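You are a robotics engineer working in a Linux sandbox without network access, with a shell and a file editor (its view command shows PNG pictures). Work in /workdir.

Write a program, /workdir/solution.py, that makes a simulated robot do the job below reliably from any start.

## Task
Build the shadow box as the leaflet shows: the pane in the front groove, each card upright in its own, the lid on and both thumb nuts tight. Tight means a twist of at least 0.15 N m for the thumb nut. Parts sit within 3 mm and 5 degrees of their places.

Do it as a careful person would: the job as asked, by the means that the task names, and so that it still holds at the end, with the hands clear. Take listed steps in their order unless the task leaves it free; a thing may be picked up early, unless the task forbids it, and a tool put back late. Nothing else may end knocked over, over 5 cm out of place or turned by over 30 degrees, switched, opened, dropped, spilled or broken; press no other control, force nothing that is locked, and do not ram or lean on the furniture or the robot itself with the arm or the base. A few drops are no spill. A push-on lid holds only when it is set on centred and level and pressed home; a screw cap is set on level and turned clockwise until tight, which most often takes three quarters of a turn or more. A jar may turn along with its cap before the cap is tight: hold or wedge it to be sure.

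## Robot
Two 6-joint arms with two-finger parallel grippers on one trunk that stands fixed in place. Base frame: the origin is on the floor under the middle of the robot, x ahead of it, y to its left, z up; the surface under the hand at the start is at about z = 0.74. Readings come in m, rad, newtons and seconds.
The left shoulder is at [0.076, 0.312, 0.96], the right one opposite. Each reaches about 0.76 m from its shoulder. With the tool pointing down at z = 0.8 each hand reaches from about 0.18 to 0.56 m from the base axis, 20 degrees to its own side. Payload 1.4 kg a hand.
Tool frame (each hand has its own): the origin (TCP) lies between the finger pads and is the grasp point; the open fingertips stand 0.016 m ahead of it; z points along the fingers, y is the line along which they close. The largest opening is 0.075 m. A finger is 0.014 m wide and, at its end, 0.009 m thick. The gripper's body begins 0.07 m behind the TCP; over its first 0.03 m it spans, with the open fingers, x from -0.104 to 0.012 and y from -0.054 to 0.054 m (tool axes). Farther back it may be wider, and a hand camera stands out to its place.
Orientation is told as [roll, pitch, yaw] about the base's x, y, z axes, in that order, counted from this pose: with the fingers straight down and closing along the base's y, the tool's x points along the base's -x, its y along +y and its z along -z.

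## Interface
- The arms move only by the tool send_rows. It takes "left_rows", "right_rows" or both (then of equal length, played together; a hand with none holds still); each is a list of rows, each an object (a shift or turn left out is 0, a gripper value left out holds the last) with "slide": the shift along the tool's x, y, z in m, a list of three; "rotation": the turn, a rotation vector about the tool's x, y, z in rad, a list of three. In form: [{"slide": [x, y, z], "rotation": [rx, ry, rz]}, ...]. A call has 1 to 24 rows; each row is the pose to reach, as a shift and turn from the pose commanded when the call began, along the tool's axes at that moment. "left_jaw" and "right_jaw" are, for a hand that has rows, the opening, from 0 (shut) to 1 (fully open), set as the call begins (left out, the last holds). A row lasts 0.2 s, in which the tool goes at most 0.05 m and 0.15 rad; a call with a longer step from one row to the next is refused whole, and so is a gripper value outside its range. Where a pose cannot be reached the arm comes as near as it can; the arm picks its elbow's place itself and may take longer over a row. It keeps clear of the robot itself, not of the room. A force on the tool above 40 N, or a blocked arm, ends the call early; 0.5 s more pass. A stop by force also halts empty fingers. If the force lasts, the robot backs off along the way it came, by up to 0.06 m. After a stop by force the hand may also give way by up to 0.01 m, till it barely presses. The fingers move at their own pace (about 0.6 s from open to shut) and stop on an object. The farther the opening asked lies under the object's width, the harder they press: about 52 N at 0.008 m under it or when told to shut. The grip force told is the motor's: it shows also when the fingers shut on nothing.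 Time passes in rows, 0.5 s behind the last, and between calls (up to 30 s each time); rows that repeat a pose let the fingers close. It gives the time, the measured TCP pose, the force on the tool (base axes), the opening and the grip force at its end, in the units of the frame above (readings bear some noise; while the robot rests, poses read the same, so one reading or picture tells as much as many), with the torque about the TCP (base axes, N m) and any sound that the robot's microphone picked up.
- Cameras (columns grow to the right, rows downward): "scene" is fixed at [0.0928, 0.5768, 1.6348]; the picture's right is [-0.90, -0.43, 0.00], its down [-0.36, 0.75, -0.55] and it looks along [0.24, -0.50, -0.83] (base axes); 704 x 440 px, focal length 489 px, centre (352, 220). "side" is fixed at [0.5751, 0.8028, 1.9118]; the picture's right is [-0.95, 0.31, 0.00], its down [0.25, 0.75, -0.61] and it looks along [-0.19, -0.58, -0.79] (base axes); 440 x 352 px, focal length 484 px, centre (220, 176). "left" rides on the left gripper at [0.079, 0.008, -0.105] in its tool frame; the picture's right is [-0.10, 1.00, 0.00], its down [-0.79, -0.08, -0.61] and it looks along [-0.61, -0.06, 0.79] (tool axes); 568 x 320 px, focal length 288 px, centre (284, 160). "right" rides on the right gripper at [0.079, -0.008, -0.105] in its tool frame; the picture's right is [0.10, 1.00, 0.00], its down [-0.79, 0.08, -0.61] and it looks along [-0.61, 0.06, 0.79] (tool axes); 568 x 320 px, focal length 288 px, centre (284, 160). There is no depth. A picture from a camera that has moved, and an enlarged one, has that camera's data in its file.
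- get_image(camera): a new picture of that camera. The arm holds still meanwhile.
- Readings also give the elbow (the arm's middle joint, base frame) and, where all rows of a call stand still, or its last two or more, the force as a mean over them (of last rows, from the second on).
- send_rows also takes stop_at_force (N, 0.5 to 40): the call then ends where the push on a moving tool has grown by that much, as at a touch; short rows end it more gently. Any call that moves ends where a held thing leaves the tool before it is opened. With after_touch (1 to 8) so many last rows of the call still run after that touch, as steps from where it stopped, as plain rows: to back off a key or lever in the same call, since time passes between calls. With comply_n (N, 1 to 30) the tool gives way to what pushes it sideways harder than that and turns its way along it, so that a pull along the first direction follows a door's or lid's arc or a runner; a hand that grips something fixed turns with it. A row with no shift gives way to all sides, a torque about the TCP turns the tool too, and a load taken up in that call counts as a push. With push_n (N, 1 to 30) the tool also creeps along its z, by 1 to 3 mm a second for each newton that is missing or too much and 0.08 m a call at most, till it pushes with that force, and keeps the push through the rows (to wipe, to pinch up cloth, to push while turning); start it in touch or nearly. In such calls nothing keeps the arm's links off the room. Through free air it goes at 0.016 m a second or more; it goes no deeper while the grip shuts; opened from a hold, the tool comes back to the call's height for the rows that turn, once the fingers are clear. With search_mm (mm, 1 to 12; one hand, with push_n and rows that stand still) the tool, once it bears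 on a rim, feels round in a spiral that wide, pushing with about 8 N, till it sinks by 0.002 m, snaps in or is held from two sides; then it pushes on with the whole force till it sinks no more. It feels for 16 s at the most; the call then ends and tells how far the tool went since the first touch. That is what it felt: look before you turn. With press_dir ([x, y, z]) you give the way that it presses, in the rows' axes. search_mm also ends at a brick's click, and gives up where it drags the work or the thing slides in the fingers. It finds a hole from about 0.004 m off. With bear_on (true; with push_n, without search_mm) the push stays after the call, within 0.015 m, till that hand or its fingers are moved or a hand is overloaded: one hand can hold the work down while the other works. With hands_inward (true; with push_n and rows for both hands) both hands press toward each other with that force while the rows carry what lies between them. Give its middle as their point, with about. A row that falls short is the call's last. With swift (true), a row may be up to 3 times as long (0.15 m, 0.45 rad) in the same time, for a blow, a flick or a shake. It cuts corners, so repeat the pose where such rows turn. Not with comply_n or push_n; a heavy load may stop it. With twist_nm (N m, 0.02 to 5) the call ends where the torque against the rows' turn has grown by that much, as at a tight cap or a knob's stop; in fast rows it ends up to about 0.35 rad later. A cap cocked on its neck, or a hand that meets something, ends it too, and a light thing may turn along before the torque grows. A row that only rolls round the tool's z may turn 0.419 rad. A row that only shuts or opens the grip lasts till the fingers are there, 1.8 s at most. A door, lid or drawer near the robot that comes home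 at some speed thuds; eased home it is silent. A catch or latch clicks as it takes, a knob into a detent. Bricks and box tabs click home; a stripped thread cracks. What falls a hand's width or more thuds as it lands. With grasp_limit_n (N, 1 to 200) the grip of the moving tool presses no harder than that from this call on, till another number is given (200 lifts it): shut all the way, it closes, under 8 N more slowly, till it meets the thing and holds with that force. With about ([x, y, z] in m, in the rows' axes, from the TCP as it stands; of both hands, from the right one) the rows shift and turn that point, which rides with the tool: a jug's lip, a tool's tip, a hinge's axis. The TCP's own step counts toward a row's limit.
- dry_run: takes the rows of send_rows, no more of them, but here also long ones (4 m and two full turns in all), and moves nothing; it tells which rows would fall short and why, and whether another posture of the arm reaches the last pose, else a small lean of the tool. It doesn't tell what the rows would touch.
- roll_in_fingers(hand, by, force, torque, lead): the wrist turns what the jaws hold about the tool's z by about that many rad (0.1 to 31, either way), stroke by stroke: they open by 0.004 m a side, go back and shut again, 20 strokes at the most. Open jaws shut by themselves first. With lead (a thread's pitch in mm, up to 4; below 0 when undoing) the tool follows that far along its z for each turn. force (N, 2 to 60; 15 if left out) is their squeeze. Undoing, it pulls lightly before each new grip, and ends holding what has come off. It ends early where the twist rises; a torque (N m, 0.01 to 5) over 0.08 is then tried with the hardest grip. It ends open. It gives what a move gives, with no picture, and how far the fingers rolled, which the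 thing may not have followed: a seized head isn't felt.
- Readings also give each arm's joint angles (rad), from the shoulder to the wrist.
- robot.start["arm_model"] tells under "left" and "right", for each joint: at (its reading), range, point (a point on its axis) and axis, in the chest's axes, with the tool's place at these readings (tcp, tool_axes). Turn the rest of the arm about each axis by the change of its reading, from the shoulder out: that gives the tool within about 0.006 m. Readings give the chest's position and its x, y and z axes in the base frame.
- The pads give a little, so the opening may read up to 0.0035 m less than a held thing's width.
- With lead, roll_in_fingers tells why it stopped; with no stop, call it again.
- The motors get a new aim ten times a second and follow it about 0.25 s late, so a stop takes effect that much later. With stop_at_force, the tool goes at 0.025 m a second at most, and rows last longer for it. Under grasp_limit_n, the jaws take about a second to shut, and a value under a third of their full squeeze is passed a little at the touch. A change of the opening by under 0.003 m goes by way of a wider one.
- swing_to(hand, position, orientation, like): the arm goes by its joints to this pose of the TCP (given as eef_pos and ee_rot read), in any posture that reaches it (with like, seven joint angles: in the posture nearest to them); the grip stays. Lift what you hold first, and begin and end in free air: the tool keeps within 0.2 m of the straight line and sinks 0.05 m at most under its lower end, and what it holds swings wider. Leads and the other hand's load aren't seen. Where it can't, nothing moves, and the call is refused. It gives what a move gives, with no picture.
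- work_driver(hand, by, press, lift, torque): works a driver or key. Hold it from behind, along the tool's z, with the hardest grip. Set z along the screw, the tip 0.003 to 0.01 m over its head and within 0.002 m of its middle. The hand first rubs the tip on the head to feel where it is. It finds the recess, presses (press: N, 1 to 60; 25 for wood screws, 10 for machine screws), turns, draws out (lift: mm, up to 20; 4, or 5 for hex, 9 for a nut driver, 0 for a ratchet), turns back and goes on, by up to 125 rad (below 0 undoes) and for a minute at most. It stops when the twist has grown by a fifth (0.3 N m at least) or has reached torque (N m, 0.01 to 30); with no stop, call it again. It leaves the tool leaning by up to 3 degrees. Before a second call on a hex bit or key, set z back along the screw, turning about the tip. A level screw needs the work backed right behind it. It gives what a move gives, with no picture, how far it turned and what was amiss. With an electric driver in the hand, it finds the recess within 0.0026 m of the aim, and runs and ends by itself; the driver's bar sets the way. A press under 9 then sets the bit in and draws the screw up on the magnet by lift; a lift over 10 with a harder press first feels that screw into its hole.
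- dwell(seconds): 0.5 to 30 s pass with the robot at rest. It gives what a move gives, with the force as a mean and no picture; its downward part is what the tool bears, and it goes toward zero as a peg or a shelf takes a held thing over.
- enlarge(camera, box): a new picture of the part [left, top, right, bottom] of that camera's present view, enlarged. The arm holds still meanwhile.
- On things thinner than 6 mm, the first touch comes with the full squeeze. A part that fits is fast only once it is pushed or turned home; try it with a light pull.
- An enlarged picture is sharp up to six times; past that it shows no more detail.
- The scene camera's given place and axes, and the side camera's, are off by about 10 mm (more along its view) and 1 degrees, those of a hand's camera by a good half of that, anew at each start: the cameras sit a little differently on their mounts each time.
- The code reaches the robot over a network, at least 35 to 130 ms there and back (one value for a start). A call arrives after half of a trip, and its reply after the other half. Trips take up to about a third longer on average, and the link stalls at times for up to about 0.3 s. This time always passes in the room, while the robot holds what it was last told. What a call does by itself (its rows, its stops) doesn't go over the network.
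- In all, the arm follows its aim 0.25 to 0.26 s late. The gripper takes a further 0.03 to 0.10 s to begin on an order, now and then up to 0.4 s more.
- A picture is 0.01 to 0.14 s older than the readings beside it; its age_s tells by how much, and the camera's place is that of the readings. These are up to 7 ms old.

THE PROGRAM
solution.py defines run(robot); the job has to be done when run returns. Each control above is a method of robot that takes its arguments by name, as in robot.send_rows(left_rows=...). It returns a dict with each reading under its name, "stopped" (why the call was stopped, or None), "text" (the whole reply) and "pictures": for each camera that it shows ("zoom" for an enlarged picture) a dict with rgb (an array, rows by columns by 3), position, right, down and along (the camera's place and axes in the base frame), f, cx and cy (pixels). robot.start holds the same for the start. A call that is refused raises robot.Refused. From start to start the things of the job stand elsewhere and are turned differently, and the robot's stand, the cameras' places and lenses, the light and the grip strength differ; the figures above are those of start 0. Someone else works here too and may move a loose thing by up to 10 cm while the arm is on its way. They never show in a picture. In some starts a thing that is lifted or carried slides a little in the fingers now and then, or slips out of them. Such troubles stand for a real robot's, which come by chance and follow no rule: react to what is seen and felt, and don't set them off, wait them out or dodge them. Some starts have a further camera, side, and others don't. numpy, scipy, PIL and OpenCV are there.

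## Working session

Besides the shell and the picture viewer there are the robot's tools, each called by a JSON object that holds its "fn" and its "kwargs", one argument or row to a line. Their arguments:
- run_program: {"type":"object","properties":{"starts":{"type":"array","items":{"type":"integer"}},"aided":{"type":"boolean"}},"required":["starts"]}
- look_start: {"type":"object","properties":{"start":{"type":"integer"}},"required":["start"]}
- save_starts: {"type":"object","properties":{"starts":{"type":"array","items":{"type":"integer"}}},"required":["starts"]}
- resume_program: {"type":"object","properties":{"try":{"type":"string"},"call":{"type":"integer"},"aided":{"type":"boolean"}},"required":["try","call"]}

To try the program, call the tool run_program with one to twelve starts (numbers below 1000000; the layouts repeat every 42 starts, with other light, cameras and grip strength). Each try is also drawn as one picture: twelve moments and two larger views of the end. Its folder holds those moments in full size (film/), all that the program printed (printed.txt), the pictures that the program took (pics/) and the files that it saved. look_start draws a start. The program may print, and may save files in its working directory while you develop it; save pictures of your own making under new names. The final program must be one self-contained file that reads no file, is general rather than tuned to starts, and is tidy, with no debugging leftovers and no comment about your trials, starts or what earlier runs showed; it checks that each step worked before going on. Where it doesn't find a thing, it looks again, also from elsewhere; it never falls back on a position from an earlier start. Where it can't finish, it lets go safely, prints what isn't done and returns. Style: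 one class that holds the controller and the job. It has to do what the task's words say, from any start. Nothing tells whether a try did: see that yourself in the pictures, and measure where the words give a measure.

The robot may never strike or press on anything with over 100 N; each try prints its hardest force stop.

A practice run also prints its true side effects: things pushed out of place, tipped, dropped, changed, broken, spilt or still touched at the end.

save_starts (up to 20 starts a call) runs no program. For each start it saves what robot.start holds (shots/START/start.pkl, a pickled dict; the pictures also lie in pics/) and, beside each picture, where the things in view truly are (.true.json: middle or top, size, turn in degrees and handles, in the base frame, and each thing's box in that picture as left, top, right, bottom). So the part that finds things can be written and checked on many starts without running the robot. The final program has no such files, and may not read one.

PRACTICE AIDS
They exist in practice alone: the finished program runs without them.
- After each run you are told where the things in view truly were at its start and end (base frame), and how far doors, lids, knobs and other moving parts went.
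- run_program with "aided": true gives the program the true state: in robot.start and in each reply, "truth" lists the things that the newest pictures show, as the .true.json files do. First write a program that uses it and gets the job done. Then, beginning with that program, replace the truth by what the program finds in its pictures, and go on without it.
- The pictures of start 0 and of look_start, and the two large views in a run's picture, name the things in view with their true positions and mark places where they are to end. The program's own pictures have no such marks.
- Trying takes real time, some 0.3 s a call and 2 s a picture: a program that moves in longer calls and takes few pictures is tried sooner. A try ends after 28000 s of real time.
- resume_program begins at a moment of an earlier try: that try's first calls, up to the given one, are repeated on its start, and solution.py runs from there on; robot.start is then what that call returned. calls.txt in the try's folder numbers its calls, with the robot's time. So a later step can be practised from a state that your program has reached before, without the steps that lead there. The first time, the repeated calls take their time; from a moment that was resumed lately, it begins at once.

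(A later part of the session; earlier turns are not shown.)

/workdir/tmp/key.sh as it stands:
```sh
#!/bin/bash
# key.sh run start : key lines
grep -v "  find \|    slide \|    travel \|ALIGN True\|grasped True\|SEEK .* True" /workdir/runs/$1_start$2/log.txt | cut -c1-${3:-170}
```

View /workdir/runs/041_start341/film.png

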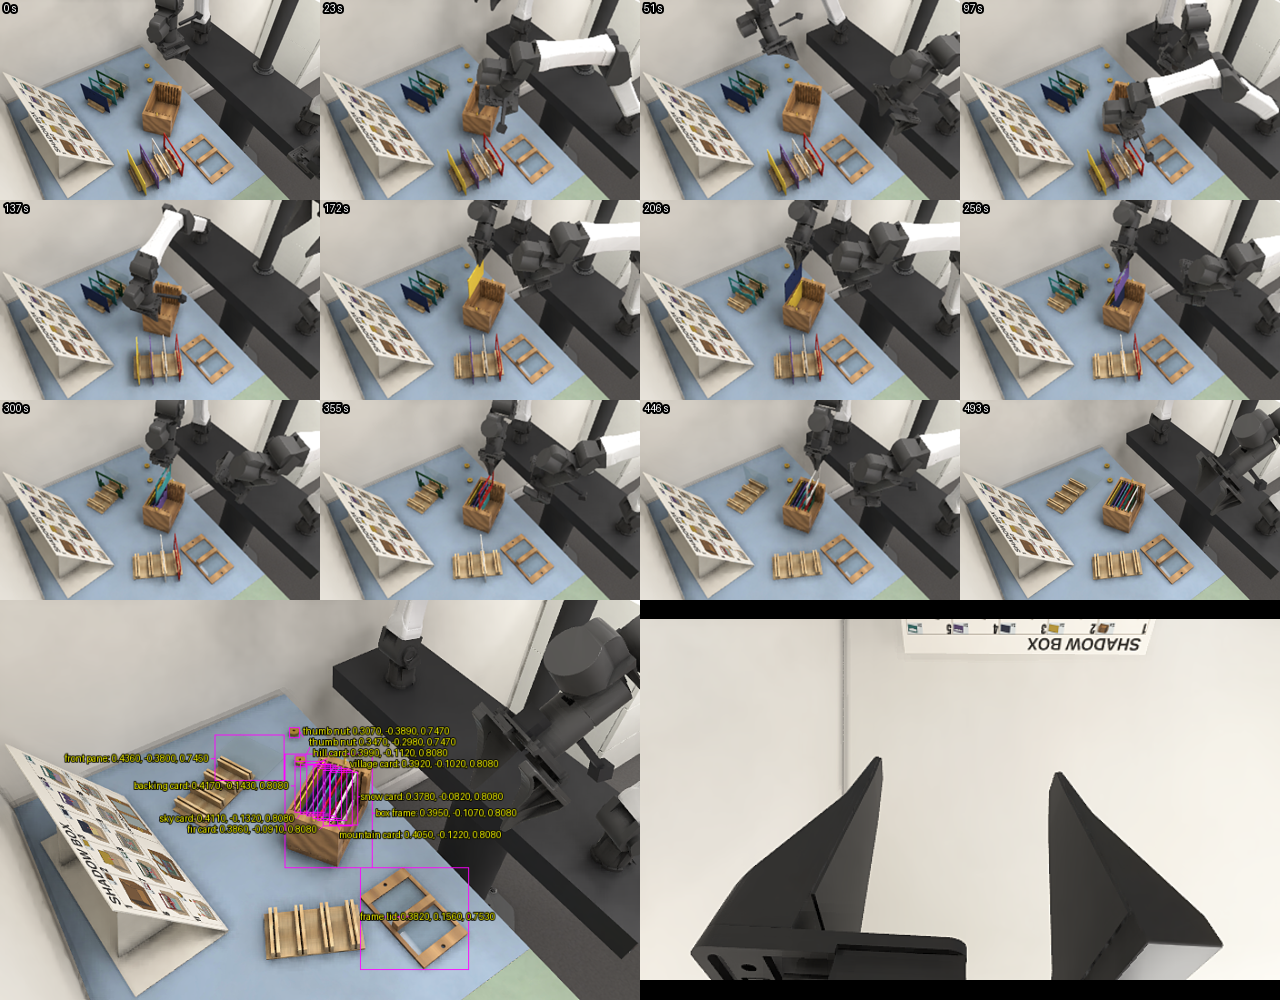

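```bash
cd /workdir && for f in $(grep -l "SLIPPED" runs/0[2-4]*_start*/log.txt); do echo "$f: $(grep -A3 SLIPPED $f | grep -v '==' | cut -c1-230 | grep 'SLIPPED\|name' | tr '\n' ' ')"; done; echo; grep -l "DONE" runs/0[2-4]*_start*/log.txt | wc -l; grep -n -B3 -A14 "GRASP snow" runs/041_start341/log.txt | head -50 | cut -c1-220
```

```text
runs/024_start99/log.txt: 187   335s SLIPPED ['village'] 188   335s [{'name': 'village card', 'centre': [0.467, 0.175, 0.809], 'size': [0.14, 0.003, 0.1], 'yaw': -83.0, 'tilt': 32, 'foot_top_z': [0.766, 0.852]}] 
runs/026_start130/log.txt: 365   603s SLIPPED ['first nut'] 366   603s [{'name': 'thumb nut', 'centre': [0.283, -0.085, 0.747], 'size': [0.026, 0.026, 0.014], 'yaw': 65.0, 'tilt': 0, 'foot_top_z': [0.74, 0.754]}, {'name': 'thumb nut', 'centre': [0.316, -0.143, 0.747], 'size': [0.026, 0.026 
runs/026_start138/log.txt: 156   285s SLIPPED ['hill'] 157   285s [{'name': 'hill card', 'centre': [0.413, -0.265, 0.796], 'size': [0.14, 0.003, 0.1], 'yaw': -92.0, 'tilt': 0, 'foot_top_z': [0.746, 0.846]}] 
runs/026_start171/log.txt: 310   500s SLIPPED ['pane'] 311   500s [{'name': 'front pane', 'centre': [0.373, -0.33, 0.795], 'size': [0.14, 0.003, 0.1], 'yaw': -106.0, 'tilt': 57, 'foot_top_z': [0.767, 0.824]}] 
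runs/026_start177/log.txt: 376   618s SLIPPED ['first nut'] 377   618s [{'name': 'thumb nut', 'centre': [0.346, -0.271, 0.752], 'size': [0.026, 0.026, 0.014], 'yaw': -178.0, 'tilt': 90, 'foot_top_z': [0.735, 0.769]}, {'name': 'thumb nut', 'centre': [0.289, -0.243, 0.747], 'size': [0.026, 0 
runs/027_start213/log.txt: 536   943s SLIPPED ['second nut'] 537   943s [{'name': 'thumb nut', 'centre': [0.287, -0.081, 0.874], 'size': [0.026, 0.026, 0.014], 'yaw': -136.0, 'tilt': 0, 'foot_top_z': [0.867, 0.881]}, {'name': 'thumb nut', 'centre': [0.351, -0.297, 0.747], 'size': [0.026, 0. 
runs/028_start222/log.txt: 317   549s SLIPPED ['second nut'] 318   549s [{'name': 'thumb nut', 'centre': [0.186, -0.186, 0.747], 'size': [0.026, 0.026, 0.014], 'yaw': 83.0, 'tilt': 0, 'foot_top_z': [0.74, 0.754]}, {'name': 'thumb nut', 'centre': [0.255, -0.252, 0.747], 'size': [0.026, 0.026 
runs/030_start27/log.txt: 274   543s SLIPPED ['lid'] 436   912s SLIPPED ['second nut'] 
runs/030_start29/log.txt: 105   210s SLIPPED ['backing'] 
runs/034_start258/log.txt: 245   406s SLIPPED ['snow'] 246   406s [{'name': 'snow card', 'centre': [0.52, 0.164, 0.796], 'size': [0.14, 0.003, 0.1], 'yaw': -55.0, 'tilt': 0, 'foot_top_z': [0.746, 0.846]}] 
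runs/034_start63/log.txt:  98   198s SLIPPED ['sky']  99   198s [{'name': 'sky card', 'centre': [0.509, -0.26, 0.796], 'size': [0.14, 0.003, 0.1], 'yaw': -86.0, 'tilt': 0, 'foot_top_z': [0.746, 0.846]}] 
runs/038_start258/log.txt: 156   271s SLIPPED ['hill'] 157   271s [{'name': 'hill card', 'centre': [0.497, -0.237, 0.796], 'size': [0.14, 0.003, 0.1], 'yaw': -82.0, 'tilt': 0, 'foot_top_z': [0.746, 0.846]}] 
runs/038_start64/log.txt: 206   347s SLIPPED ['fir'] 207   347s [{'name': 'fir card', 'centre': [0.404, -0.326, 0.796], 'size': [0.14, 0.003, 0.1], 'yaw': -101.0, 'tilt': 0, 'foot_top_z': [0.746, 0.846]}] 360   586s SLIPPED ['first nut'] 361   586s [{'name': 'thumb nut', 'centre': [0.358, -0.209, 0.747], 'size': [0.026, 0.026, 0.014], 'yaw': 100.0, 'tilt': 0, 'foot_top_z': [0.74, 0.754]}, {'name': 'thumb nut', 'centre': [0.184, -0.269, 0.747], 'size': [0.026, 0.02 
runs/040_start308/log.txt: 302   545s SLIPPED ['lid'] 303   545s [{'name': 'frame lid', 'centre': [0.243, 0.157, 0.753], 'size': [0.178, 0.112, 0.026], 'yaw': -87.0, 'tilt': 0, 'foot_top_z': [0.74, 0.766]}] 
runs/040_start322/log.txt: 515   928s SLIPPED ['second nut'] 516   928s [{'name': 'thumb nut', 'centre': [0.454, 0.085, 0.874], 'size': [0.026, 0.026, 0.014], 'yaw': 106.0, 'tilt': 0, 'foot_top_z': [0.867, 0.881]}, {'name': 'thumb nut', 'centre': [0.371, -0.289, 0.747], 'size': [0.026, 0.02 
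runs/041_start341/log.txt: 285   480s SLIPPED ['pane'] 286   480s [{'name': 'front pane', 'centre': [0.436, -0.38, 0.745], 'size': [0.14, 0.003, 0.1], 'yaw': -66.0, 'tilt': 94, 'foot_top_z': [0.74, 0.75]}] 
runs/041_start353/log.txt: 298   561s SLIPPED ['lid'] 299   561s [{'name': 'frame lid', 'centre': [0.264, 0.193, 0.753], 'size': [0.178, 0.112, 0.026], 'yaw': -68.0, 'tilt': 0, 'foot_top_z': [0.74, 0.766]}] 468   939s SLIPPED ['second nut'] 469   939s [{'name': 'thumb nut', 'centre': [0.402, -0.124, 0.874], 'size': [0.026, 0.026, 0.014], 'yaw': -66.0, 'tilt': 0, 'foot_top_z': [0.867, 0.881]}, {'name': 'thumb nut', 'centre': [0.28, -0.265, 0.747], 'size': [0.026, 0.02 481   958s SLIPPED ['second nut'] 482   958s [{'name': 'thumb nut', 'centre': [0.402, -0.124, 0.874], 'size': [0.026, 0.026, 0.014], 'yaw': -66.0, 'tilt': 0, 'foot_top_z': [0.867, 0.881]}, {'name': 'thumb nut', 'centre': [0.273, -0.245, 0.747], 'size': [0.026, 0.0 
runs/041_start357/log.txt: 195   347s SLIPPED ['village'] 196   347s [{'name': 'village card', 'centre': [0.36, 0.126, 0.796], 'size': [0.14, 0.003, 0.1], 'yaw': -83.0, 'tilt': 0, 'foot_top_z': [0.746, 0.846]}] 475   898s SLIPPED ['second nut'] 476   898s [{'name': 'thumb nut', 'centre': [0.227, -0.138, 0.747], 'size': [0.026, 0.026, 0.014], 'yaw': 8.0, 'tilt': 0, 'foot_top_z': [0.74, 0.754]}, {'name': 'thumb nut', 'centre': [0.442, -0.114, 0.874], 'size': [0.026, 0.026, 

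115
317-246   422s   find fir [246, 245] share 0.19 n 113 [-0.3 0.1 19.9][0.6 -0.5 0.2] 0.3s
318-246   422s   INSPECT fir [0.7 0.5 0.6] true [1.2 0.3 0.0] yaw 33.0 tilt 0 box [0.395, -0.107] -147.0
319-246   422s ==  before snow real 1178s cpu 200s
320:246   422s GRASP snow right [33 -0 100] tilt -30
321-247   427s     travel r [0.517 0.036 0.910] left [0.5 -2.7 0.4] room 0.16 free 33 w 27.7
322-248   427s   find village holder [248] share 0.40 n 200 [-11.7 3.8 -8.7][-0.2 -0.5 0.5] 0.1s
323-248   427s   find village holder [248] share 0.42 n 254 [-30.5 3.4 -7.5][-0.3 -0.4 0.4] 0.4s
324-248   427s   grasped False w 27.7
325:248   427s GRASP snow right [11 -0 98] tilt -42
326-249   428s     travel r [0.548 0.080 0.901] left [-0.8 -1.2 0.8] room 0.17 free 36 w 27.7
327-250   428s   find village holder [250] share 0.66 n 79 [33.6 -0.6 -1.4][0.9 -0.3 0.0] 0.1s
328-250   428s   grasped False w 27.7
329:250   428s GRASP snow right [33 -0 100] tilt -30
330-251   430s     travel r [0.518 0.033 0.901] left [0.8 -2.6 0.4] room 0.18 free 36 w 27.7
331-252   430s   find village holder [252] share 0.61 n 331 [-9.8 -0.6 3.4][-1.6 0.5 -0.0] 0.2s
332-253   432s     slide r [7.2 3.8 -26.9] left [0.6 1.2 1.7][-0.3 -0.0 0.0] F [-4.0 -3.2 -0.5] w 27.7
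333-254   433s     slide r [-0.9 0.9 -25.8] left [0.8 1.5 0.5][-0.2 -0.2 0.0] F [-1.0 0.0 -0.3] w 27.7
334-255   435s   grasped True w 1.7
335-256   437s     slide r [-10.5 -7.6 81.3] left [-6.2 -0.8 -3.9][0.4 -1.1 -0.4] F [2.5 2.1 -0.2] w 1.7
336-257   439s     travel l [0.378 0.207 1.140] left [0.5 0.1 1.3] room 0.54 free 100 w 75.2
337-258   441s     travel r [0.345 -0.114 0.993] left [2.4 0.0 0.3] room 0.79 free 32 w 1.7
338-259   446s     travel l [0.314 0.083 1.023] left [0.1 -0.2 -2.7] room 0.47 free 49 w 75.2
339-262   446s   find box [261] share 0.54 n 545 [2.7 1.1 1.1][0.8 -1.0 -0.4] 0.6s
340-262   446s   find box [262] share 0.51 n 370 [-0.1 0.4 0.7][-0.0 -0.8 -0.0] 0.5s
341-262   446s   find right [262, 261] share 0.44 n 272 [-1.3 -0.1 2.4][-0.2 0.3 -0.1] 0.2s
342-262   446s   ALIGN True [3.9 -3.5 130.7][-0.8 0.2 0.5] mid believed [4.1 -2.8 130.7] true [4.5 -1.6 130.0] tilt 0
343-263   450s     slide r [4.7 1.0 -25.6] left [-1.2 -1.4 1.5][0.4 0.3 0.0] F [0.1 -1.8 1.5] w 1.7
```

```bash
cd /workdir && for f in $(grep -l "SLIPPED" runs/0[2-4]*_start*/log.txt); do echo "== $f"; grep -B4 SLIPPED $f | grep -v '==\|find' | cut -c1-130 | grep -v "^--" | grep "stopped\|SLIPPED\|grasped"; done; cat tmp/debug.py | head -150
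```

```text
== runs/024_start99/log.txt
186   332s   grasped True w 1.6
187   335s   ! send_rows | stopped in row 9 (left hand): the held thing left the tool; the commanded pose is now the measured one
187   335s SLIPPED ['village']
== runs/026_start130/log.txt
363   598s   grasped True w 24.2
365   603s   ! send_rows | heard: thud stopped in row 11 (right hand): the held thing left the tool; the commanded pose is now the
365   603s SLIPPED ['first nut']
== runs/026_start138/log.txt
155   283s   grasped True w 1.5
156   285s   ! send_rows | stopped in row 8 (right hand): the held thing left the tool; the commanded pose is now the measured one
156   285s SLIPPED ['hill']
== runs/026_start171/log.txt
309   497s   grasped True w 1.7
310   500s SLIPPED ['pane']
== runs/026_start177/log.txt
375   616s   grasped True w 23.1
376   618s   ! send_rows | stopped in row 9 (right hand): the held thing left the tool; the commanded pose is now the measured one
376   618s SLIPPED ['first nut']
== runs/027_start213/log.txt
535   941s   grasped True w 23.8
536   943s   ! send_rows | stopped in row 8 (right hand): the held thing left the tool; the commanded pose is now the measured one
536   943s SLIPPED ['second nut']
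== runs/028_start222/log.txt
316   547s   grasped True w 24.8
317   549s   ! send_rows | stops so far: 1, the hardest at 64 N stopped in row 9 (right hand): the held thing left the tool; the c
317   549s SLIPPED ['second nut']
== runs/030_start27/log.txt
273   541s   grasped True w 14.9
274   543s   ! send_rows | stopped in row 7 (right hand): the held thing left the tool; the commanded pose is now the measured one
274   543s SLIPPED ['lid']
435   910s   grasped True w 23.0
436   912s   ! send_rows | stopped in row 8 (right hand): the held thing left the tool; the commanded pose is now the measured one
436   912s SLIPPED ['second nut']
== runs/030_start29/log.txt
105   210s   ! send_rows | stopped in row 8 (left hand): the held thing left the tool; the commanded pose is now the measured one
105   210s SLIPPED ['backing']
== runs/034_start258/log.txt
244   403s   grasped True w 1.6
245   406s   ! send_rows | stopped in row 9 (left hand): the held thing left the tool; the commanded pose is now the measured one
245   406s SLIPPED ['snow']
== runs/034_start63/log.txt
 97   195s   grasped True w 1.5
 98   198s   ! send_rows | stopped in row 6 (right hand): the held thing left the tool; the commanded pose is now the measured one
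 98   198s SLIPPED ['sky']
== runs/038_start258/log.txt
155   269s   grasped True w 1.6
156   271s SLIPPED ['hill']
== runs/038_start64/log.txt
205   345s   grasped True w 1.6
206   347s SLIPPED ['fir']
357   579s   grasped True w 23.2
360   586s   ! send_rows | heard: thud stopped in row 13 (right hand): the held thing left the tool; the commanded pose is now the
360   586s SLIPPED ['first nut']
== runs/040_start308/log.txt
301   542s   grasped True w 14.9
302   545s   ! send_rows | stopped in row 9 (left hand): the held thing left the tool; the commanded pose is now the measured one
302   545s SLIPPED ['lid']
== runs/040_start322/log.txt
512   919s   grasped True w 23.6
515   928s   ! send_rows | heard: thud stopped in row 10 (right hand): the held thing left the tool; the commanded pose is now the
515   928s SLIPPED ['second nut']
== runs/041_start341/log.txt
284   478s   grasped True w 1.5
285   480s   ! send_rows | stopped in row 9 (right hand): the held thing left the tool; the commanded pose is now the measured one
285   480s SLIPPED ['pane']
== runs/041_start353/log.txt
297   558s   grasped True w 15.1
298   561s SLIPPED ['lid']
465   930s   grasped True w 24.3
468   939s   ! send_rows | heard: thud stopped in row 9 (right hand): the held thing left the tool; the commanded pose is now the 
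468   939s SLIPPED ['second nut']
479   954s   grasped True w 24.2
481   958s   ! send_rows | heard: thud stopped in row 7 (right hand): the held thing left the tool; the commanded pose is now the 
481   958s SLIPPED ['second nut']
== runs/041_start357/log.txt
194   345s   grasped True w 1.8
195   347s   ! send_rows | stopped in row 8 (right hand): the held thing left the tool; the commanded pose is now the measured one
195   347s SLIPPED ['village']
474   896s   grasped True w 24.1
475   898s   ! send_rows | stopped in row 8 (right hand): the held thing left the tool; the commanded pose is now the measured one
475   898s SLIPPED ['second nut']


# ================= development harness =================
import pickle, time, traceback, os
np.set_printoptions(precision=4, suppress=True, linewidth=170)
TRUE = {'box': 'box frame', 'pane': 'front pane', 'lid': 'frame lid', 'leaflet': 'shadow box leaflet', 'holder': 'card holder', 'nut': 'thumb nut'}
def fmt(a, k=1, d=1): return '[' + ' '.join(f'{x * k:.{d}f}' for x in np.ravel(a)) + ']'
def fstep(a, b):
    s = step_between(a, b); return fmt(s[:3], 1e3) + fmt(s[3:], 1 / DEG)
class Tap:
    def __init__(s, robot):
        s.r, s.start, s.Refused, s.n, s.truth, s.t, s.calls = robot, robot.start, robot.Refused, 0, [], 0, []
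    def __getattr__(s, name):
        def call(**kw):
            try: r = getattr(s.r, name)(**kw)
            except s.Refused as e: log('REFUSED', e); raise
            s.n += 1; s.t = r.get('t', s.t)
            if r.get('pictures'): s.truth = r.get('truth', [])
            s.calls.append((s.n, name, {k: (len(v) if k.endswith('rows') else v) for k, v in kw.items()}, {k: v for k, v in r.items() if k != 'pictures'}))
            if r.get('stopped') or name not in ('send_rows', 'get_image', 'enlarge') or any(w in r['text'] for w in ('out of reach', 'sound', 'heard')) or 'search_mm' in kw:
                log('  !', name, '|', ' '.join(l for l in r['text'].split('\n') if not l.startswith(('left_', 'right_', 't:', 'chest', 'truth')) and 'joints allow' not in l)[:330])
            return r
        return call
LOG = []
def log(*a):
    LOG.append(f'{TAP.n:3d} {TAP.t:5.0f}s ' + ' '.join(str(x) for x in a))
class Debug(ShadowBoxBuilder):
    shots = 0
    def true_of(self, name):
        key = TRUE.get(name.split()[-1], name + ' card'); shape = self.things[name].shape
        mid = apply(self.pose(name), (shape.low + shape.high) / 2)
        c = [t for t in TAP.truth if t['name'] == key]
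        if not c: return ''
        t = min(c, key=lambda t: np.linalg.norm(mid - t['centre']))
        return f"err {fmt(mid - t['centre'] + ([0, 0, .0095] if name == 'box' else np.zeros(3)), 1e3)} {wrap(yaw_of(self.pose(name)) / DEG - t['yaw'], 180):.1f} tilt {t.get('tilt')}"
    def look(self, hand, around=None):
        v = super().look(hand, around); v.n = TAP.n
        return v
    def find(self, name, views, guesses, *a, **kw):
        t = time.process_time(); f = super().find(name, views, guesses, *a, **kw)
        if len(views) <= 2 and not self.unseen[2:3] or len(views) > 2:
            log('  find', name, [v.n for v in views] if len(views) < 4 else len(views), f'share {f.share:.2f} n {f.count:.0f}', fstep(self.pose(name), f.pose) if name in self.things or name in SIDE else '', f'{time.process_time() - t:.1f}s')
            parts = kw.get('parts') or self.parts(name)
            for v in views if len(views) <= 2 else (): self.draw(v, [(s, f.pose @ o) for s, o in parts], name)
        return f
    def draw(self, v, items, tag):
        im = cv2.resize(np.clip(v.image, 0, 255).astype(np.uint8)[:, :, ::-1], None, fx=1.5, fy=1.5, interpolation=cv2.INTER_CUBIC)
        for shape, pose in items:
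            e = visible_edges(v, shape, pose, v.blockers + items, False, 900)
            for p, o in zip(e.pixels, e.border): cv2.circle(im, tuple(int(round(x * 16)) for x in ((p + .5) * 1.5 - .5)), 12, (0, 255, 0) if o else (255, 0, 255), -1, cv2.LINE_AA, 4)
        cv2.imwrite(f'f{v.n:03d}_{tag.replace(" ", "")}.jpg', im)
    def calibrate_joints(self, views, radius):
        r = super().calibrate_joints(views, radius); log('cal', len(r), 'of', len(views), *[fmt(self.offsets[h], 1 / DEG) for h in SIDE]); return r
    def slide(self, hand, goal, *a, **kw):
        t0 = self.tool(hand); r = super().slide(hand, goal, *a, **kw)
        if VERBOSE: log('    slide', hand[0], fmt(goal[:3, 3] - t0[:3, 3], 1e3), 'left', fstep(self.tool(hand), goal), 'F', fmt(self.now[hand + '_ft_force']), f'w {self.opening(hand) * 1e3:.1f}')
        return r
    def travel(self, hand, goal, *a, **kw):
        r = super().travel(hand, goal, *a, **kw)
        if len(self.unseen) < 3: log('    travel' if r else 'TRAVEL FAILED', hand[0], fmt(goal[:3, 3], 1, 3), 'left', fmt(goal[:3, 3] - self.tool(hand)[:3, 3], 1e3), f'room {self.reach(hand, goal)[1]:.2f} free {self.space(hand)(self.joints(hand)) * 1e3:.0f} w {self.opening(hand) * 1e3:.1f}')
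        return r
    def grasp(self, hand, name, grip):
        log('GRASP', name, hand, fmt(grip[:3, 3], 1e3, 0), f'tilt {np.degrees(np.arcsin(grip[2, 0])):.0f}'); r = super().grasp(hand, name, grip); log('  grasped', r, f'w {self.opening(hand) * 1e3:.1f}'); return r
    def shove(self, name, plan):
        log('SHOVE', name, fstep(level(self.pose(name)), plan[2])); super().shove(name, plan); log('  shoved, off', fstep(plan[2], self.pose(name)), self.true_of(name))
    def align(self, hand, name):
        self.save('a'); LOG.pop()
        r = super().align(hand, name); k = KINDS[name]
        seat = min(k.seats, key=lambda s: sum(gap(self.pose('box') @ s, self.pose(name)) * np.array([1, .05])))
        tb = [t for t in TAP.truth if t['name'] == 'box frame']; tn = [t for t in TAP.truth if t['name'] == TRUE.get(name.split()[-1], name + ' card')]; tr = ''
        if tb and tn:
            tn = min(tn, key=lambda t: np.linalg.norm(t['centre'] - self.pose(name)[:3, 3])); B = standing(*tb[0]['centre'][:2], tb[0]['yaw'] * DEG) @ seat
            sh = self.things[name].shape; mid = (sh.low + sh.high) / 2
            tr = 'mid believed ' + fmt(apply(inverse(self.pose('box') @ seat) @ self.pose(name), mid) - mid, 1e3) + ' true ' + fmt(apply(inverse(B), tn['centre']) - mid, 1e3) + f" tilt {tn['tilt']}"
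        log('  ALIGN', r, fstep(self.pose('box') @ seat, self.pose(name)), tr); return r
    def inspect(self, hand, name, seat, heights):
        self.save('i'); LOG.pop(); STATES[TAP.n]['args'] = hand, name, seat, heights
        r = super().inspect(hand, name, seat, heights); log('  INSPECT', name, r and fmt([r.aside, r.low, r.high], 1e3), self.truth_in_box(name, seat)); return r
    def truth_in_box(self, name, seat):
        tb = [t for t in TAP.truth if t['name'] == 'box frame']; tn = [t for t in TAP.truth if t['name'] == TRUE.get(name.split()[-1], name + ' card')]
        if not (tb and tn): return ''
        tn = min(tn, key=lambda t: np.linalg.norm(t['centre'] - self.pose(name)[:3, 3])); B = standing(*tb[0]['centre'][:2], tb[0]['yaw'] * DEG) @ seat
        sh = self.things[name].shape; mid = (sh.low + sh.high) / 2
        return 'true ' + fmt(apply(inverse(B), tn['centre']) - mid, 1e3) + f" yaw {tn['yaw']} tilt {tn['tilt']} box {tb[0]['centre'][:2]} {tb[0]['yaw']}"
    def roll(self, hand, seat, end, *a, **kw):
        r = super().roll(hand, seat, end, *a, **kw)
        if kw: log(f'  roll {r[0]:.2f} {r[1]} w {self.opening(hand) * 1e3:.1f} F', fmt(self.now[hand + '_ft_force']), 'T', fmt(self.now[hand + '_wrist_torque'], 1, 2))
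        return r
    def tighten(self, hand, seat, start):
        name = STEPS[len(self.done)]; t = self.truth_in_box(name, seat); t0 = self.tool(hand); r = super().tighten(hand, seat, start); log('  TIGHTEN', r, fstep(t0, self.tool(hand)), t); return r
    def regrip(self, hand, name, seat, angle):
        super().regrip(hand, name, seat, angle); log('  regrip', fstep(self.round_stud(seat, angle), self.tool(hand)), f'w {self.opening(hand) * 1e3:.1f}', self.truth_in_box(name, seat)); self.save('g'); LOG.pop()
    def hunt(self, name): log('HUNT', name); super().hunt(name)
    def seek(self, name, views):
        r = super().seek(name, views); log('  SEEK', name, r); return r
    def fetch(self, name): self.save('before ' + name); return super().fetch(name)
    def play(self, hand, *a, **kw):
        held = self.family(hand)
        try: return super().play(hand, *a, **kw)
        except Slipped:
            log('SLIPPED', held); self.save('slipped'); TAP.get_image(camera='scene'); log([t for t in TAP.truth if held[0].split()[-1] in t['name']]); raise
    def save(self, tag):
        d = {k: v for k, v in vars(self).items() if k not in ('robot', 'things', 'now', 'replay', 'room')}
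        d['things'] = {n: ([k for k, s in ALL.items() if s is t.shape][0], t.on, t.offset) for n, t in self.things.items()}
        STATES[TAP.n] = pickle.loads(pickle.dumps(d)); log('== ', tag, f'real {time.time() - T0:.0f}s cpu {time.process_time():.0f}s')
    def restore(self, d):
        d = dict(d); d.pop('room', None); self.things = {n: SimpleNamespace(shape=ALL[k], on=on, offset=o) for n, (k, on, o) in d.pop('things').items()}; vars(self).update(d)
    def survey(self):
        if self.things: return
        super().survey(); TAP.get_image(camera='scene')
        for n in self.things:
            if self.things[n].on is None: log(n, fmt(self.pose(n)[:3, 3], 1, 3), f'{yaw_of(self.pose(n)) / DEG:.0f}', self.true_of(n), self.family(n)[1:])
        log('wall', self.unseen[0][2][1]); self.save('survey')
ALL = {**SHAPES, **{'seated ' + k: s for k, s in SEATED.items()}}
STATES = {}; VERBOSE = True; RESUME = None
def run(robot):
    global TAP, T0
    TAP = Tap(robot); T0 = time.time()
    if RESUME:
        folder, call = RESUME; TAP.start = pickle.load(open(f'/workdir/runs/{folder}/start.pkl', 'rb'))
        states, calls = pickle.load(open(f'/workdir/runs/{folder}/dump.pkl', 'rb'))[:2]
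        TAP.calls = [c for c in calls if c[0] <= call]; TAP.n = call; STATES.update({k: v for k, v in states.items() if k <= call})
    pickle.dump(dict(TAP.start), open('start.pkl', 'wb'))
    try:
        b = Debug(TAP)
        if RESUME: b.restore(states[max(k for k in states if k <= call)]); b.now = [c[3] for c in TAP.calls if 'left_joint angles' in c[3]][-1]
        main(b)
    except Exception:
        log(traceback.format_exc()); print(traceback.format_exc()[-600:])
    log(f'end real {time.time() - T0:.0f}s cpu {time.process_time():.0f}s')
    open('log.txt', 'w').write('\n'.join(LOG) + '\n'); pickle.dump((STATES, TAP.calls), open('dump.pkl', 'wb'))
```

```bash
cd /workdir && cat tmp/st.py | head -30; for s in 336 339 347 350 353 364; do echo "=== $s"; tmp/key.sh 041 $s 150 | grep -v "INSPECT\|== \|regrip\| roll \|cal \|GRASP.*tilt" | cut -c1-150 | head -40; done
```

```text
import re, glob, sys, numpy as np
from collections import defaultdict
for run in sys.argv[1:]:
    E, S, B, F = (defaultdict(list) for _ in range(4))
    for f in sorted(glob.glob(f'runs/{run}_start*/log.txt')):
        name = None; last = []
        for l in open(f):
            m = re.search(r'==  before (\w+)', l)
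            if m: name = {'first': 'nut', 'second': 'nut'}.get(m[1], m[1])
            m = re.search(r'find (\S+) \[.*share (\S+) n (\d+)', l)
            if m: last.append((m[1], float(m[2]), int(m[3])))
            if 'travel' in l or 'slide' in l: last = []
            if 'ALIGN' in l:
                v = [np.array(x.split(), float) for x in re.findall(r'\[([^\]]*)\]', l)]
                F[name].append('False' in l)
                if len(v) == 4 and 'True' in l: E[name].append(v[2] - v[3])
                h = [x[1] for x in last if x[0] != 'box']
                if h: S[name].append(h[0])
                if last: B[name].append(last[0][1])
                last = []
    for n in E:
        e = np.array(E[n]); print(run, f'{n:9s} n {len(e):3d} fail {sum(F[n]):2d} rms', np.sqrt((e ** 2).mean(0)).round(1), 'max', abs(e).max(0).round(1), 'held share', np.percentile(S[n], [0, 10, 50]).round(2), 'far box', np.percentile(B[n], [0, 10, 50]).round(2))
=== 336
 45    58s box [0.476 0.007 0.740] 127 err [2.1 -7.6 2.0] -1.3 tilt 0 ['studs']
 45    58s village holder [0.482 0.214 0.737] -87 err [5.4 -6.7 -3.4] -0.4 tilt 0 ['village', 'snow', 'mountain', 'backing']
 45    58s pane holder [0.432 -0.237 0.738] -92 err [-3.3 -8.8 -1.6] -1.2 tilt 0 ['pane', 'fir', 'hill', 'sky']
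 45    58s lid [0.287 0.178 0.745] 84 err [-1.0 -6.4 5.5] -1.0 tilt 0 []
 45    58s first nut [0.337 -0.094 0.741] -1 err [-0.2 -6.1 0.9] 84.3 tilt 0 []
 45    58s second nut [0.301 -0.287 0.740] -0 err [-3.5 -6.2 -0.1] 3.6 tilt 0 []
 45    58s leaflet [0.612 0.010 0.740] -87  []
 45    58s wall -0.45000000000000007
 45    58s SHOVE box [31.6 21.4 0.0][0.0 0.0 -36.7]
 62   122s   shoved, off [1.8 2.1 4.5][0.5 -0.5 0.4] err [6.4 -8.7 6.5] -0.7 tilt 0
272   456s   SEEK pane holder False
272   456s HUNT pane holder
452   807s   ! send_rows | stopped in row 11 (left hand): the torque grew by the amount asked; the commanded pose is now the measured one
458   820s   ! send_rows | stopped in row 15 (left hand): the torque grew by the amount asked; the commanded pose is now the measured one
458   820s   TIGHTEN True [2.0 -0.2 1.2][0.8 1.3 9.5] true [0.7 0.4 0.0] yaw -149.0 tilt 0 box [0.432, 0.031] 92.0
847  1354s   ! send_rows | stopped in row 2 (right hand): the torque grew by the amount asked; the commanded pose is now the measured one
853  1365s   ! send_rows | stopped in row 15 (right hand): the torque grew by the amount asked; the commanded pose is now the measured one
853  1365s   TIGHTEN True [1.0 0.4 0.5][0.0 1.1 11.1] true [0.3 0.7 0.0] yaw -149.0 tilt 0 box [0.462, 0.026] 111.0
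861  1382s DONE ['backing', 'sky', 'mountain', 'hill', 'village', 'fir', 'snow', 'pane', 'lid', 'first nut', 'second nut']
861  1382s end real 2139s cpu 306s
=== 339
 45    58s box [0.558 -0.138 0.740] -8 err [1.7 4.4 2.0] 0.3 tilt 0 ['studs']
 45    58s village holder [0.512 0.092 0.742] -86 err [0.4 4.2 1.6] -0.2 tilt 0 ['village', 'snow', 'mountain', 'backing']
 45    58s pane holder [0.480 -0.361 0.740] -106 err [-0.5 3.3 -0.4] -0.0 tilt 0 ['pane', 'fir', 'hill', 'sky']
 45    58s lid [0.335 0.094 0.742] 90 err [-3.6 4.9 2.3] 0.8 tilt 0 []
 45    58s first nut [0.372 -0.174 0.741] -1 err [-0.1 3.1 1.1] 88.4 tilt 0 []
 45    58s second nut [0.350 -0.289 0.740] -0 err [-0.3 3.4 -0.1] 79.8 tilt 0 []
 45    58s leaflet [0.724 -0.125 0.740] -93 err [-78.8 5.3 -98.0] 0.0 tilt 0 []
 45    58s wall -0.5400000000000001
 45    58s SHOVE village holder [-0.4 -5.5 0.0][0.0 0.0 25.0]
 56   106s   shoved, off [-1.1 0.8 -0.7][-0.9 0.3 -1.7] err [-1.7 3.6 -0.7] 0.1 tilt 0
 56   106s SHOVE box [-96.5 -15.5 0.0][0.0 0.0 -37.3]
 74   142s   shoved, off [-6.2 -0.7 1.3][0.6 0.5 0.1] err [0.1 2.1 3.3] 0.1 tilt 0
 74   142s SHOVE box [6.2 0.7 0.0][0.0 0.0 -0.1]
 90   166s   shoved, off [-6.1 -0.1 1.9][0.4 0.4 0.3] err [-0.4 1.7 3.9] 0.3 tilt 0
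486   876s   ! send_rows | stopped in row 17 (right hand): the torque grew by the amount asked; the commanded pose is now the measured one
492   891s   ! send_rows | stopped in row 13 (right hand): the torque grew by the amount asked; the commanded pose is now the measured one
492   891s   TIGHTEN True [1.8 -0.4 0.8][0.1 0.8 7.3] true [0.7 0.1 0.0] yaw -91.0 tilt 0 box [0.456, -0.135] -46.0
763  1319s   ! send_rows | stopped in row 3 (right hand): the torque grew by the amount asked; the commanded pose is now the measured one
770  1332s   ! send_rows | stopped in row 19 (right hand): the torque grew by the amount asked; the commanded pose is now the measured one
770  1332s   TIGHTEN True [1.3 1.5 1.6][-0.0 1.4 17.9] true [0.4 -0.6 0.0] yaw -170.0 tilt 0 box [0.459, -0.136] -44.0
778  1348s DONE ['backing', 'sky', 'mountain', 'hill', 'village', 'fir', 'snow', 'pane', 'lid', 'first nut', 'second nut']
778  1348s end real 2084s cpu 300s
=== 347
 45    65s box [0.476 0.052 0.740] 175 err [4.1 4.4 2.0] 0.9 tilt 0 ['studs']
 45    65s village holder [0.509 0.250 0.738] -93 err [2.8 5.8 -2.3] 1.0 tilt 0 ['village', 'snow', 'mountain', 'backing']
 45    65s pane holder [0.468 -0.181 0.738] -64 err [-38.3 -424.7 -1.9] 30.2 tilt 0 ['pane', 'fir', 'hill', 'sky']
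 45    65s lid [0.284 0.161 0.742] 98 err [-1.2 1.6 2.1] 0.6 tilt 0 []
 45    65s first nut [0.315 -0.066 0.741] 1 err [4.1 2.4 1.3] 23.6 tilt 0 []
 45    65s second nut [0.253 -0.256 0.737] 0 err [7.4 0.2 -2.7] -82.9 tilt 0 []
 45    65s leaflet [0.644 -0.005 0.740] -93  []
 45    65s wall -0.44000000000000006
 45    65s SHOVE village holder [2.3 -43.9 0.0][0.0 0.0 15.0]
 59   115s   shoved, off [-1.8 3.5 0.3][-0.6 0.3 -0.5] err [-0.9 4.3 0.3] 0.5 tilt 0
 59   115s SHOVE box [53.0 37.2 0.0][0.0 0.0 95.1]
 76   154s   shoved, off [1.7 -11.5 -0.5][-0.3 -0.4 -0.3] err [-9.1 6.7 1.5] 0.7 tilt 0
 76   154s SHOVE box [-1.8 11.5 0.0][0.0 0.0 0.3]
 92   193s   shoved, off [8.4 -1.2 1.9][-0.3 0.6 0.1] err [2.2 4.0 3.9] 1.1 tilt 0
 92   193s SHOVE box [-8.4 1.2 0.0][0.0 0.0 -0.1]
108   224s   shoved, off [-4.5 -0.1 1.7][-0.2 -0.6 -0.6] err [3.1 1.1 3.6] 0.4 tilt 0
108   224s SHOVE box [4.5 0.2 0.0][0.0 0.0 0.6]
126   250s   shoved, off [-7.2 -0.1 1.6][-0.2 -0.5 0.1] err [3.1 2.7 3.6] 1.1 tilt 0
510   967s   ! send_rows | stopped in row 15 (left hand): the torque grew by the amount asked; the commanded pose is now the measured one
518   984s   ! swing_to | 
518   984s   TIGHTEN False [2.2 1.1 5.8][0.7 0.8 31.0] true [-0.2 0.0 0.0] yaw -53.0 tilt 0 box [0.421, 0.027] -93.0
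519   985s   ! send_rows | stopped in row 3 (left hand): the torque grew by the amount asked; the commanded pose is now the measured one
526   996s   ! send_rows | stopped in row 10 (left hand): the torque grew by the amount asked; the commanded pose is now the measured one
526   996s   TIGHTEN True [1.8 -0.1 1.0][0.6 1.0 1.6] true [-0.2 0.0 0.0] yaw -61.0 tilt 0 box [0.421, 0.027] -93.0
727  1344s   ! send_rows | stopped in row 10 (right hand): the torque grew by the amount asked; the commanded pose is now the measured one
733  1357s   ! send_rows | stopped in row 16 (right hand): the torque grew by the amount asked; the commanded pose is now the measured one
733  1357s   TIGHTEN True [0.3 0.6 1.6][0.1 1.1 11.3] true [-0.4 -0.9 0.0] yaw 127.0 tilt 0 box [0.425, 0.025] -90.0
741  1374s DONE ['backing', 'sky', 'mountain', 'hill', 'village', 'fir', 'snow', 'pane', 'lid', 'first nut', 'second nut']
741  1374s end real 2095s cpu 331s
=== 350
 45    65s box [0.317 -0.118 0.740] -173 err [9.8 3.5 2.0] 1.4 tilt 0 ['studs']
 45    65s village holder [0.426 0.161 0.738] -63 err [3.0 5.1 -2.5] 0.6 tilt 0 ['village', 'snow', 'mountain', 'backing']
 45    65s pane holder [0.407 -0.302 0.741] -74 err [12.0 1.4 0.7] 0.5 tilt 0 ['pane', 'fir', 'hill', 'sky']
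 45    65s lid [0.238 0.158 0.743] 93 err [-0.4 2.4 2.6] 1.2 tilt 0 []
 45    65s first nut [0.253 -0.356 0.740] 1 err [12.9 -3.0 0.5] -77.5 tilt 0 []
 45    65s second nut [0.199 -0.319 0.738] -1 err [10.8 -3.6 -1.6] 4.0 tilt 0 []
 45    65s leaflet [0.604 -0.155 0.740] -93  []
 45    65s wall -0.5400000000000001
 45    65s SHOVE box [-15.8 -96.3 0.0][0.0 0.0 -7.4]
 61   138s   shoved, off [-7.3 -5.9 4.9][-0.3 -0.4 -0.7] err [7.7 2.6 6.9] 1.3 tilt 0
 61   138s SHOVE box [7.2 6.0 0.0][0.0 0.0 0.7]
 78   175s   shoved, off [-5.4 3.7 3.8][-0.5 -0.3 0.0] err [7.7 4.8 5.8] 1.0 tilt 0
352   610s   ! send_rows | stopped in row 5 (left hand): the force on the tool changed by as much as was asked; the commanded pose now lies on the row
382   641s   ! send_rows | right hand out of reach, approached as far as the arm can: row 2 (row 2: the arm would meet the robot's body; short by 0.00
382   641s REFUSED it found no way there; nothing moved
384   643s   ! send_rows | right hand out of reach, approached as far as the arm can: row 1 (row 1: the arm would meet the robot's body; short by 0.01
385   644s   ! swing_to | 
387   646s   ! send_rows | right hand out of reach, approached as far as the arm can: row 1 (row 1: the arm would meet the robot's body; short by 0.01
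388   646s   ! swing_to | 
389   647s TRAVEL FAILED r [0.253 -0.356 0.815] left [62.9 -213.9 -141.6] room 0.59 free 57 w 43.4
389   647s   grasped False w 43.4
390   648s   ! send_rows | right hand out of reach, approached as far as the arm can: row 1 (row 1: the arm would meet the robot's body; short by 0.01
391   649s   ! swing_to | 
393   651s   ! send_rows | right hand out of reach, approached as far as the arm can: row 1 (row 1: the arm would meet the robot's body; short by 0.01
394   651s   ! swing_to | 
570   954s   ! send_rows | stopped in row 5 (right hand): the torque grew by the amount asked; the commanded pose is now the measured one
575   965s   ! send_rows | stopped in row 17 (right hand): the torque grew by the amount asked; the commanded pose is now the measured one
575   965s   TIGHTEN True [1.2 0.5 0.9][0.1 1.5 14.3] true [0.4 -0.1 0.0] yaw 123.0 tilt 0 box [0.32, -0.029] 179.0
583   981s   SEEK second nut False
583   981s HUNT second nut
609  1021s   ! send_rows | stopped in row 2 (right hand): the force on the tool changed by as much as was asked; the commanded pose now lies on the ro
612  1040s   ! send_rows | the right tool went since the first touch: [0.0003, -0.0053, -0.0035]
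613  1040s   ! swing_to | 
702  1257s   ! send_rows | stopped in row 19 (right hand): the torque grew by the amount asked; the commanded pose is now the measured one
708  1271s   ! send_rows | stopped in row 15 (right hand): the torque grew by the amount asked; the commanded pose is now the measured one
708  1271s   TIGHTEN True [1.5 -0.6 0.5][0.6 0.6 10.1] true [0.4 0.5 0.0] yaw -45.0 tilt 0 box [0.317, -0.027] 179.0
716  1286s DONE ['backing', 'sky', 'mountain', 'hill', 'village', 'fir', 'snow', 'pane', 'lid', 'first nut', 'second nut']
716  1286s end real 2068s cpu 325s
=== 353
 47    74s box [0.313 -0.079 0.740] -14 err [-2.2 1.1 2.0] 1.1 tilt 0 ['studs']
 47    74s village holder [0.476 0.179 0.739] -111 err [-3.7 4.8 -1.0] 0.7 tilt 0 ['village', 'snow', 'mountain', 'backing']
 47    74s pane holder [0.470 -0.256 0.739] -96 err [2.2 3.1 -0.6] 0.9 tilt 0 ['pane', 'fir', 'hill', 'sky']
 47    74s lid [0.250 0.198 0.740] 115 err [-8.6 3.1 0.4] 1.1 tilt 0 []
 47    74s first nut [0.258 -0.187 0.741] -1 err [-1.8 0.7 1.2] -11.6 tilt 0 []
 47    74s second nut [0.230 -0.326 0.743] -1 err [-0.3 -0.1 3.0] 52.0 tilt 0 []
 47    74s leaflet [0.620 -0.050 0.740] -90 err [-85.7 6.0 -98.0] 1.0 tilt 0 []
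 47    74s wall -0.4900000000000001
 47    74s SHOVE box [7.2 0.6 0.0][0.0 0.0 -16.1]
 62   145s   shoved, off [6.6 4.6 2.7][-0.3 0.7 0.0] err [-4.3 2.6 4.7] 1.0 tilt 0
298   561s   ! send_rows | heard: thud
298   561s SLIPPED ['lid']
299   561s [{'name': 'frame lid', 'centre': [0.264, 0.193, 0.753], 'size': [0.178, 0.112, 0.026], 'yaw': -68.0, 'tilt': 0, 'foot_top_z': [0.74, 0.766]
301   564s HUNT lid
311   579s   grasped False w 44.3
313   580s   grasped False w 44.3
358   655s   ! send_rows | stopped in row 2 (right hand): the force on the tool changed by as much as was asked; the commanded pose now lies on the ro
361   675s   ! send_rows | the right tool went since the first touch: [0.0017, 0.0013, -0.0045]
362   676s   ! swing_to | 
448   893s   ! send_rows | stopped in row 17 (right hand): the torque grew by the amount asked; the commanded pose is now the measured one
454   908s   ! send_rows | stopped in row 14 (right hand): the torque grew by the amount asked; the commanded pose is now the measured one
454   908s   TIGHTEN True [2.3 -0.3 0.5][0.2 1.3 8.5] true [0.5 0.0 0.0] yaw -56.0 tilt 0 box [0.333, -0.083] -31.0
468   939s   ! send_rows | heard: thud stopped in row 9 (right hand): the held thing left the tool; the commanded pose is now the measured one
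468   939s SLIPPED ['second nut']
469   939s [{'name': 'thumb nut', 'centre': [0.402, -0.124, 0.874], 'size': [0.026, 0.026, 0.014], 'yaw': -66.0, 'tilt': 0, 'foot_top_z': [0.867, 0.88
471   942s HUNT second nut
481   958s   ! send_rows | heard: thud stopped in row 7 (right hand): the held thing left the tool; the commanded pose is now the measured one
481   958s SLIPPED ['second nut']
482   958s [{'name': 'thumb nut', 'centre': [0.402, -0.124, 0.874], 'size': [0.026, 0.026, 0.014], 'yaw': -66.0, 'tilt': 0, 'foot_top_z': [0.867, 0.88
484   961s HUNT second nut
503   992s   ! send_rows | stopped in row 2 (right hand): the force on the tool changed by as much as was asked; the commanded pose now lies on the ro
591  1210s   ! send_rows | stopped in row 19 (right hand): the torque grew by the amount asked; the commanded pose is now the measured one
596  1224s   ! send_rows | stopped in row 16 (right hand): the torque grew by the amount asked; the commanded pose is now the measured one
596  1224s   TIGHTEN True [1.4 -0.8 1.5][0.4 0.3 12.7] true [-0.3 -1.3 0.0] yaw -95.0 tilt 0 box [0.332, -0.082] -31.0
604  1240s DONE ['backing', 'sky', 'mountain', 'hill', 'village', 'fir', 'snow', 'pane', 'lid', 'first nut', 'second nut']
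604  1240s end real 2011s cpu 310s
=== 364
 45    65s box [0.498 -0.071 0.740] -16 err [-8.4 1.5 2.0] 0.7 tilt 0 ['studs']
 45    65s village holder [0.512 0.203 0.739] -73 err [-11.5 3.5 -0.8] 0.1 tilt 0 ['village', 'snow', 'mountain', 'backing']
 45    65s pane holder [0.497 -0.328 0.737] -73 err [-25.6 -527.2 -2.7] 0.3 tilt 0 ['pane', 'fir', 'hill', 'sky']
 45    65s lid [0.316 0.157 0.741] 87 err [-13.4 1.8 1.2] 0.3 tilt 0 []
 45    65s first nut [0.352 -0.108 0.741] 0 err [-9.3 0.7 0.8] 58.1 tilt 0 []
 45    65s second nut [0.302 -0.326 0.740] -0 err [-7.4 -1.3 0.2] -54.4 tilt 0 []
 45    65s leaflet [0.692 -0.110 0.740] -96  []
 45    65s wall -0.4900000000000001
 45    65s SHOVE box [-55.8 57.2 0.0][0.0 0.0 -73.7]
 62   133s   shoved, off [-4.1 -13.7 2.9][-0.0 0.4 0.1] err [-7.6 0.7 4.9] 0.1 tilt 0
375   646s   ! send_rows | stopped in row 2 (left hand): the force on the tool changed by as much as was asked; the commanded pose now lies on the row
378   665s   ! send_rows | the left tool went since the first touch: [-0.0007, 0.0004, 0.0001]
379   666s   ! swing_to | 
492   916s   ! send_rows | stopped in row 15 (left hand): the torque grew by the amount asked; the commanded pose is now the measured one
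497   929s   ! send_rows | stopped in row 15 (left hand): the torque grew by the amount asked; the commanded pose is now the measured one
497   929s   TIGHTEN True [2.6 -0.2 2.0][0.9 0.8 10.0] true [0.5 0.4 0.0] yaw 164.0 tilt 0 box [0.457, 0.005] -91.0
695  1277s   ! send_rows | stopped in row 4 (right hand): the torque grew by the amount asked; the commanded pose is now the measured one
701  1290s   ! send_rows | stopped in row 23 (right hand): the torque grew by the amount asked; the commanded pose is now the measured one
701  1290s   TIGHTEN True [2.3 2.1 2.5][-0.1 1.6 24.8] true [0.3 -0.8 0.0] yaw 148.0 tilt 0 box [0.468, 0.0] -84.0
709  1308s DONE ['backing', 'sky', 'mountain', 'hill', 'village', 'fir', 'snow', 'pane', 'lid', 'first nut', 'second nut']
709  1308s end real 2056s cpu 304s
```

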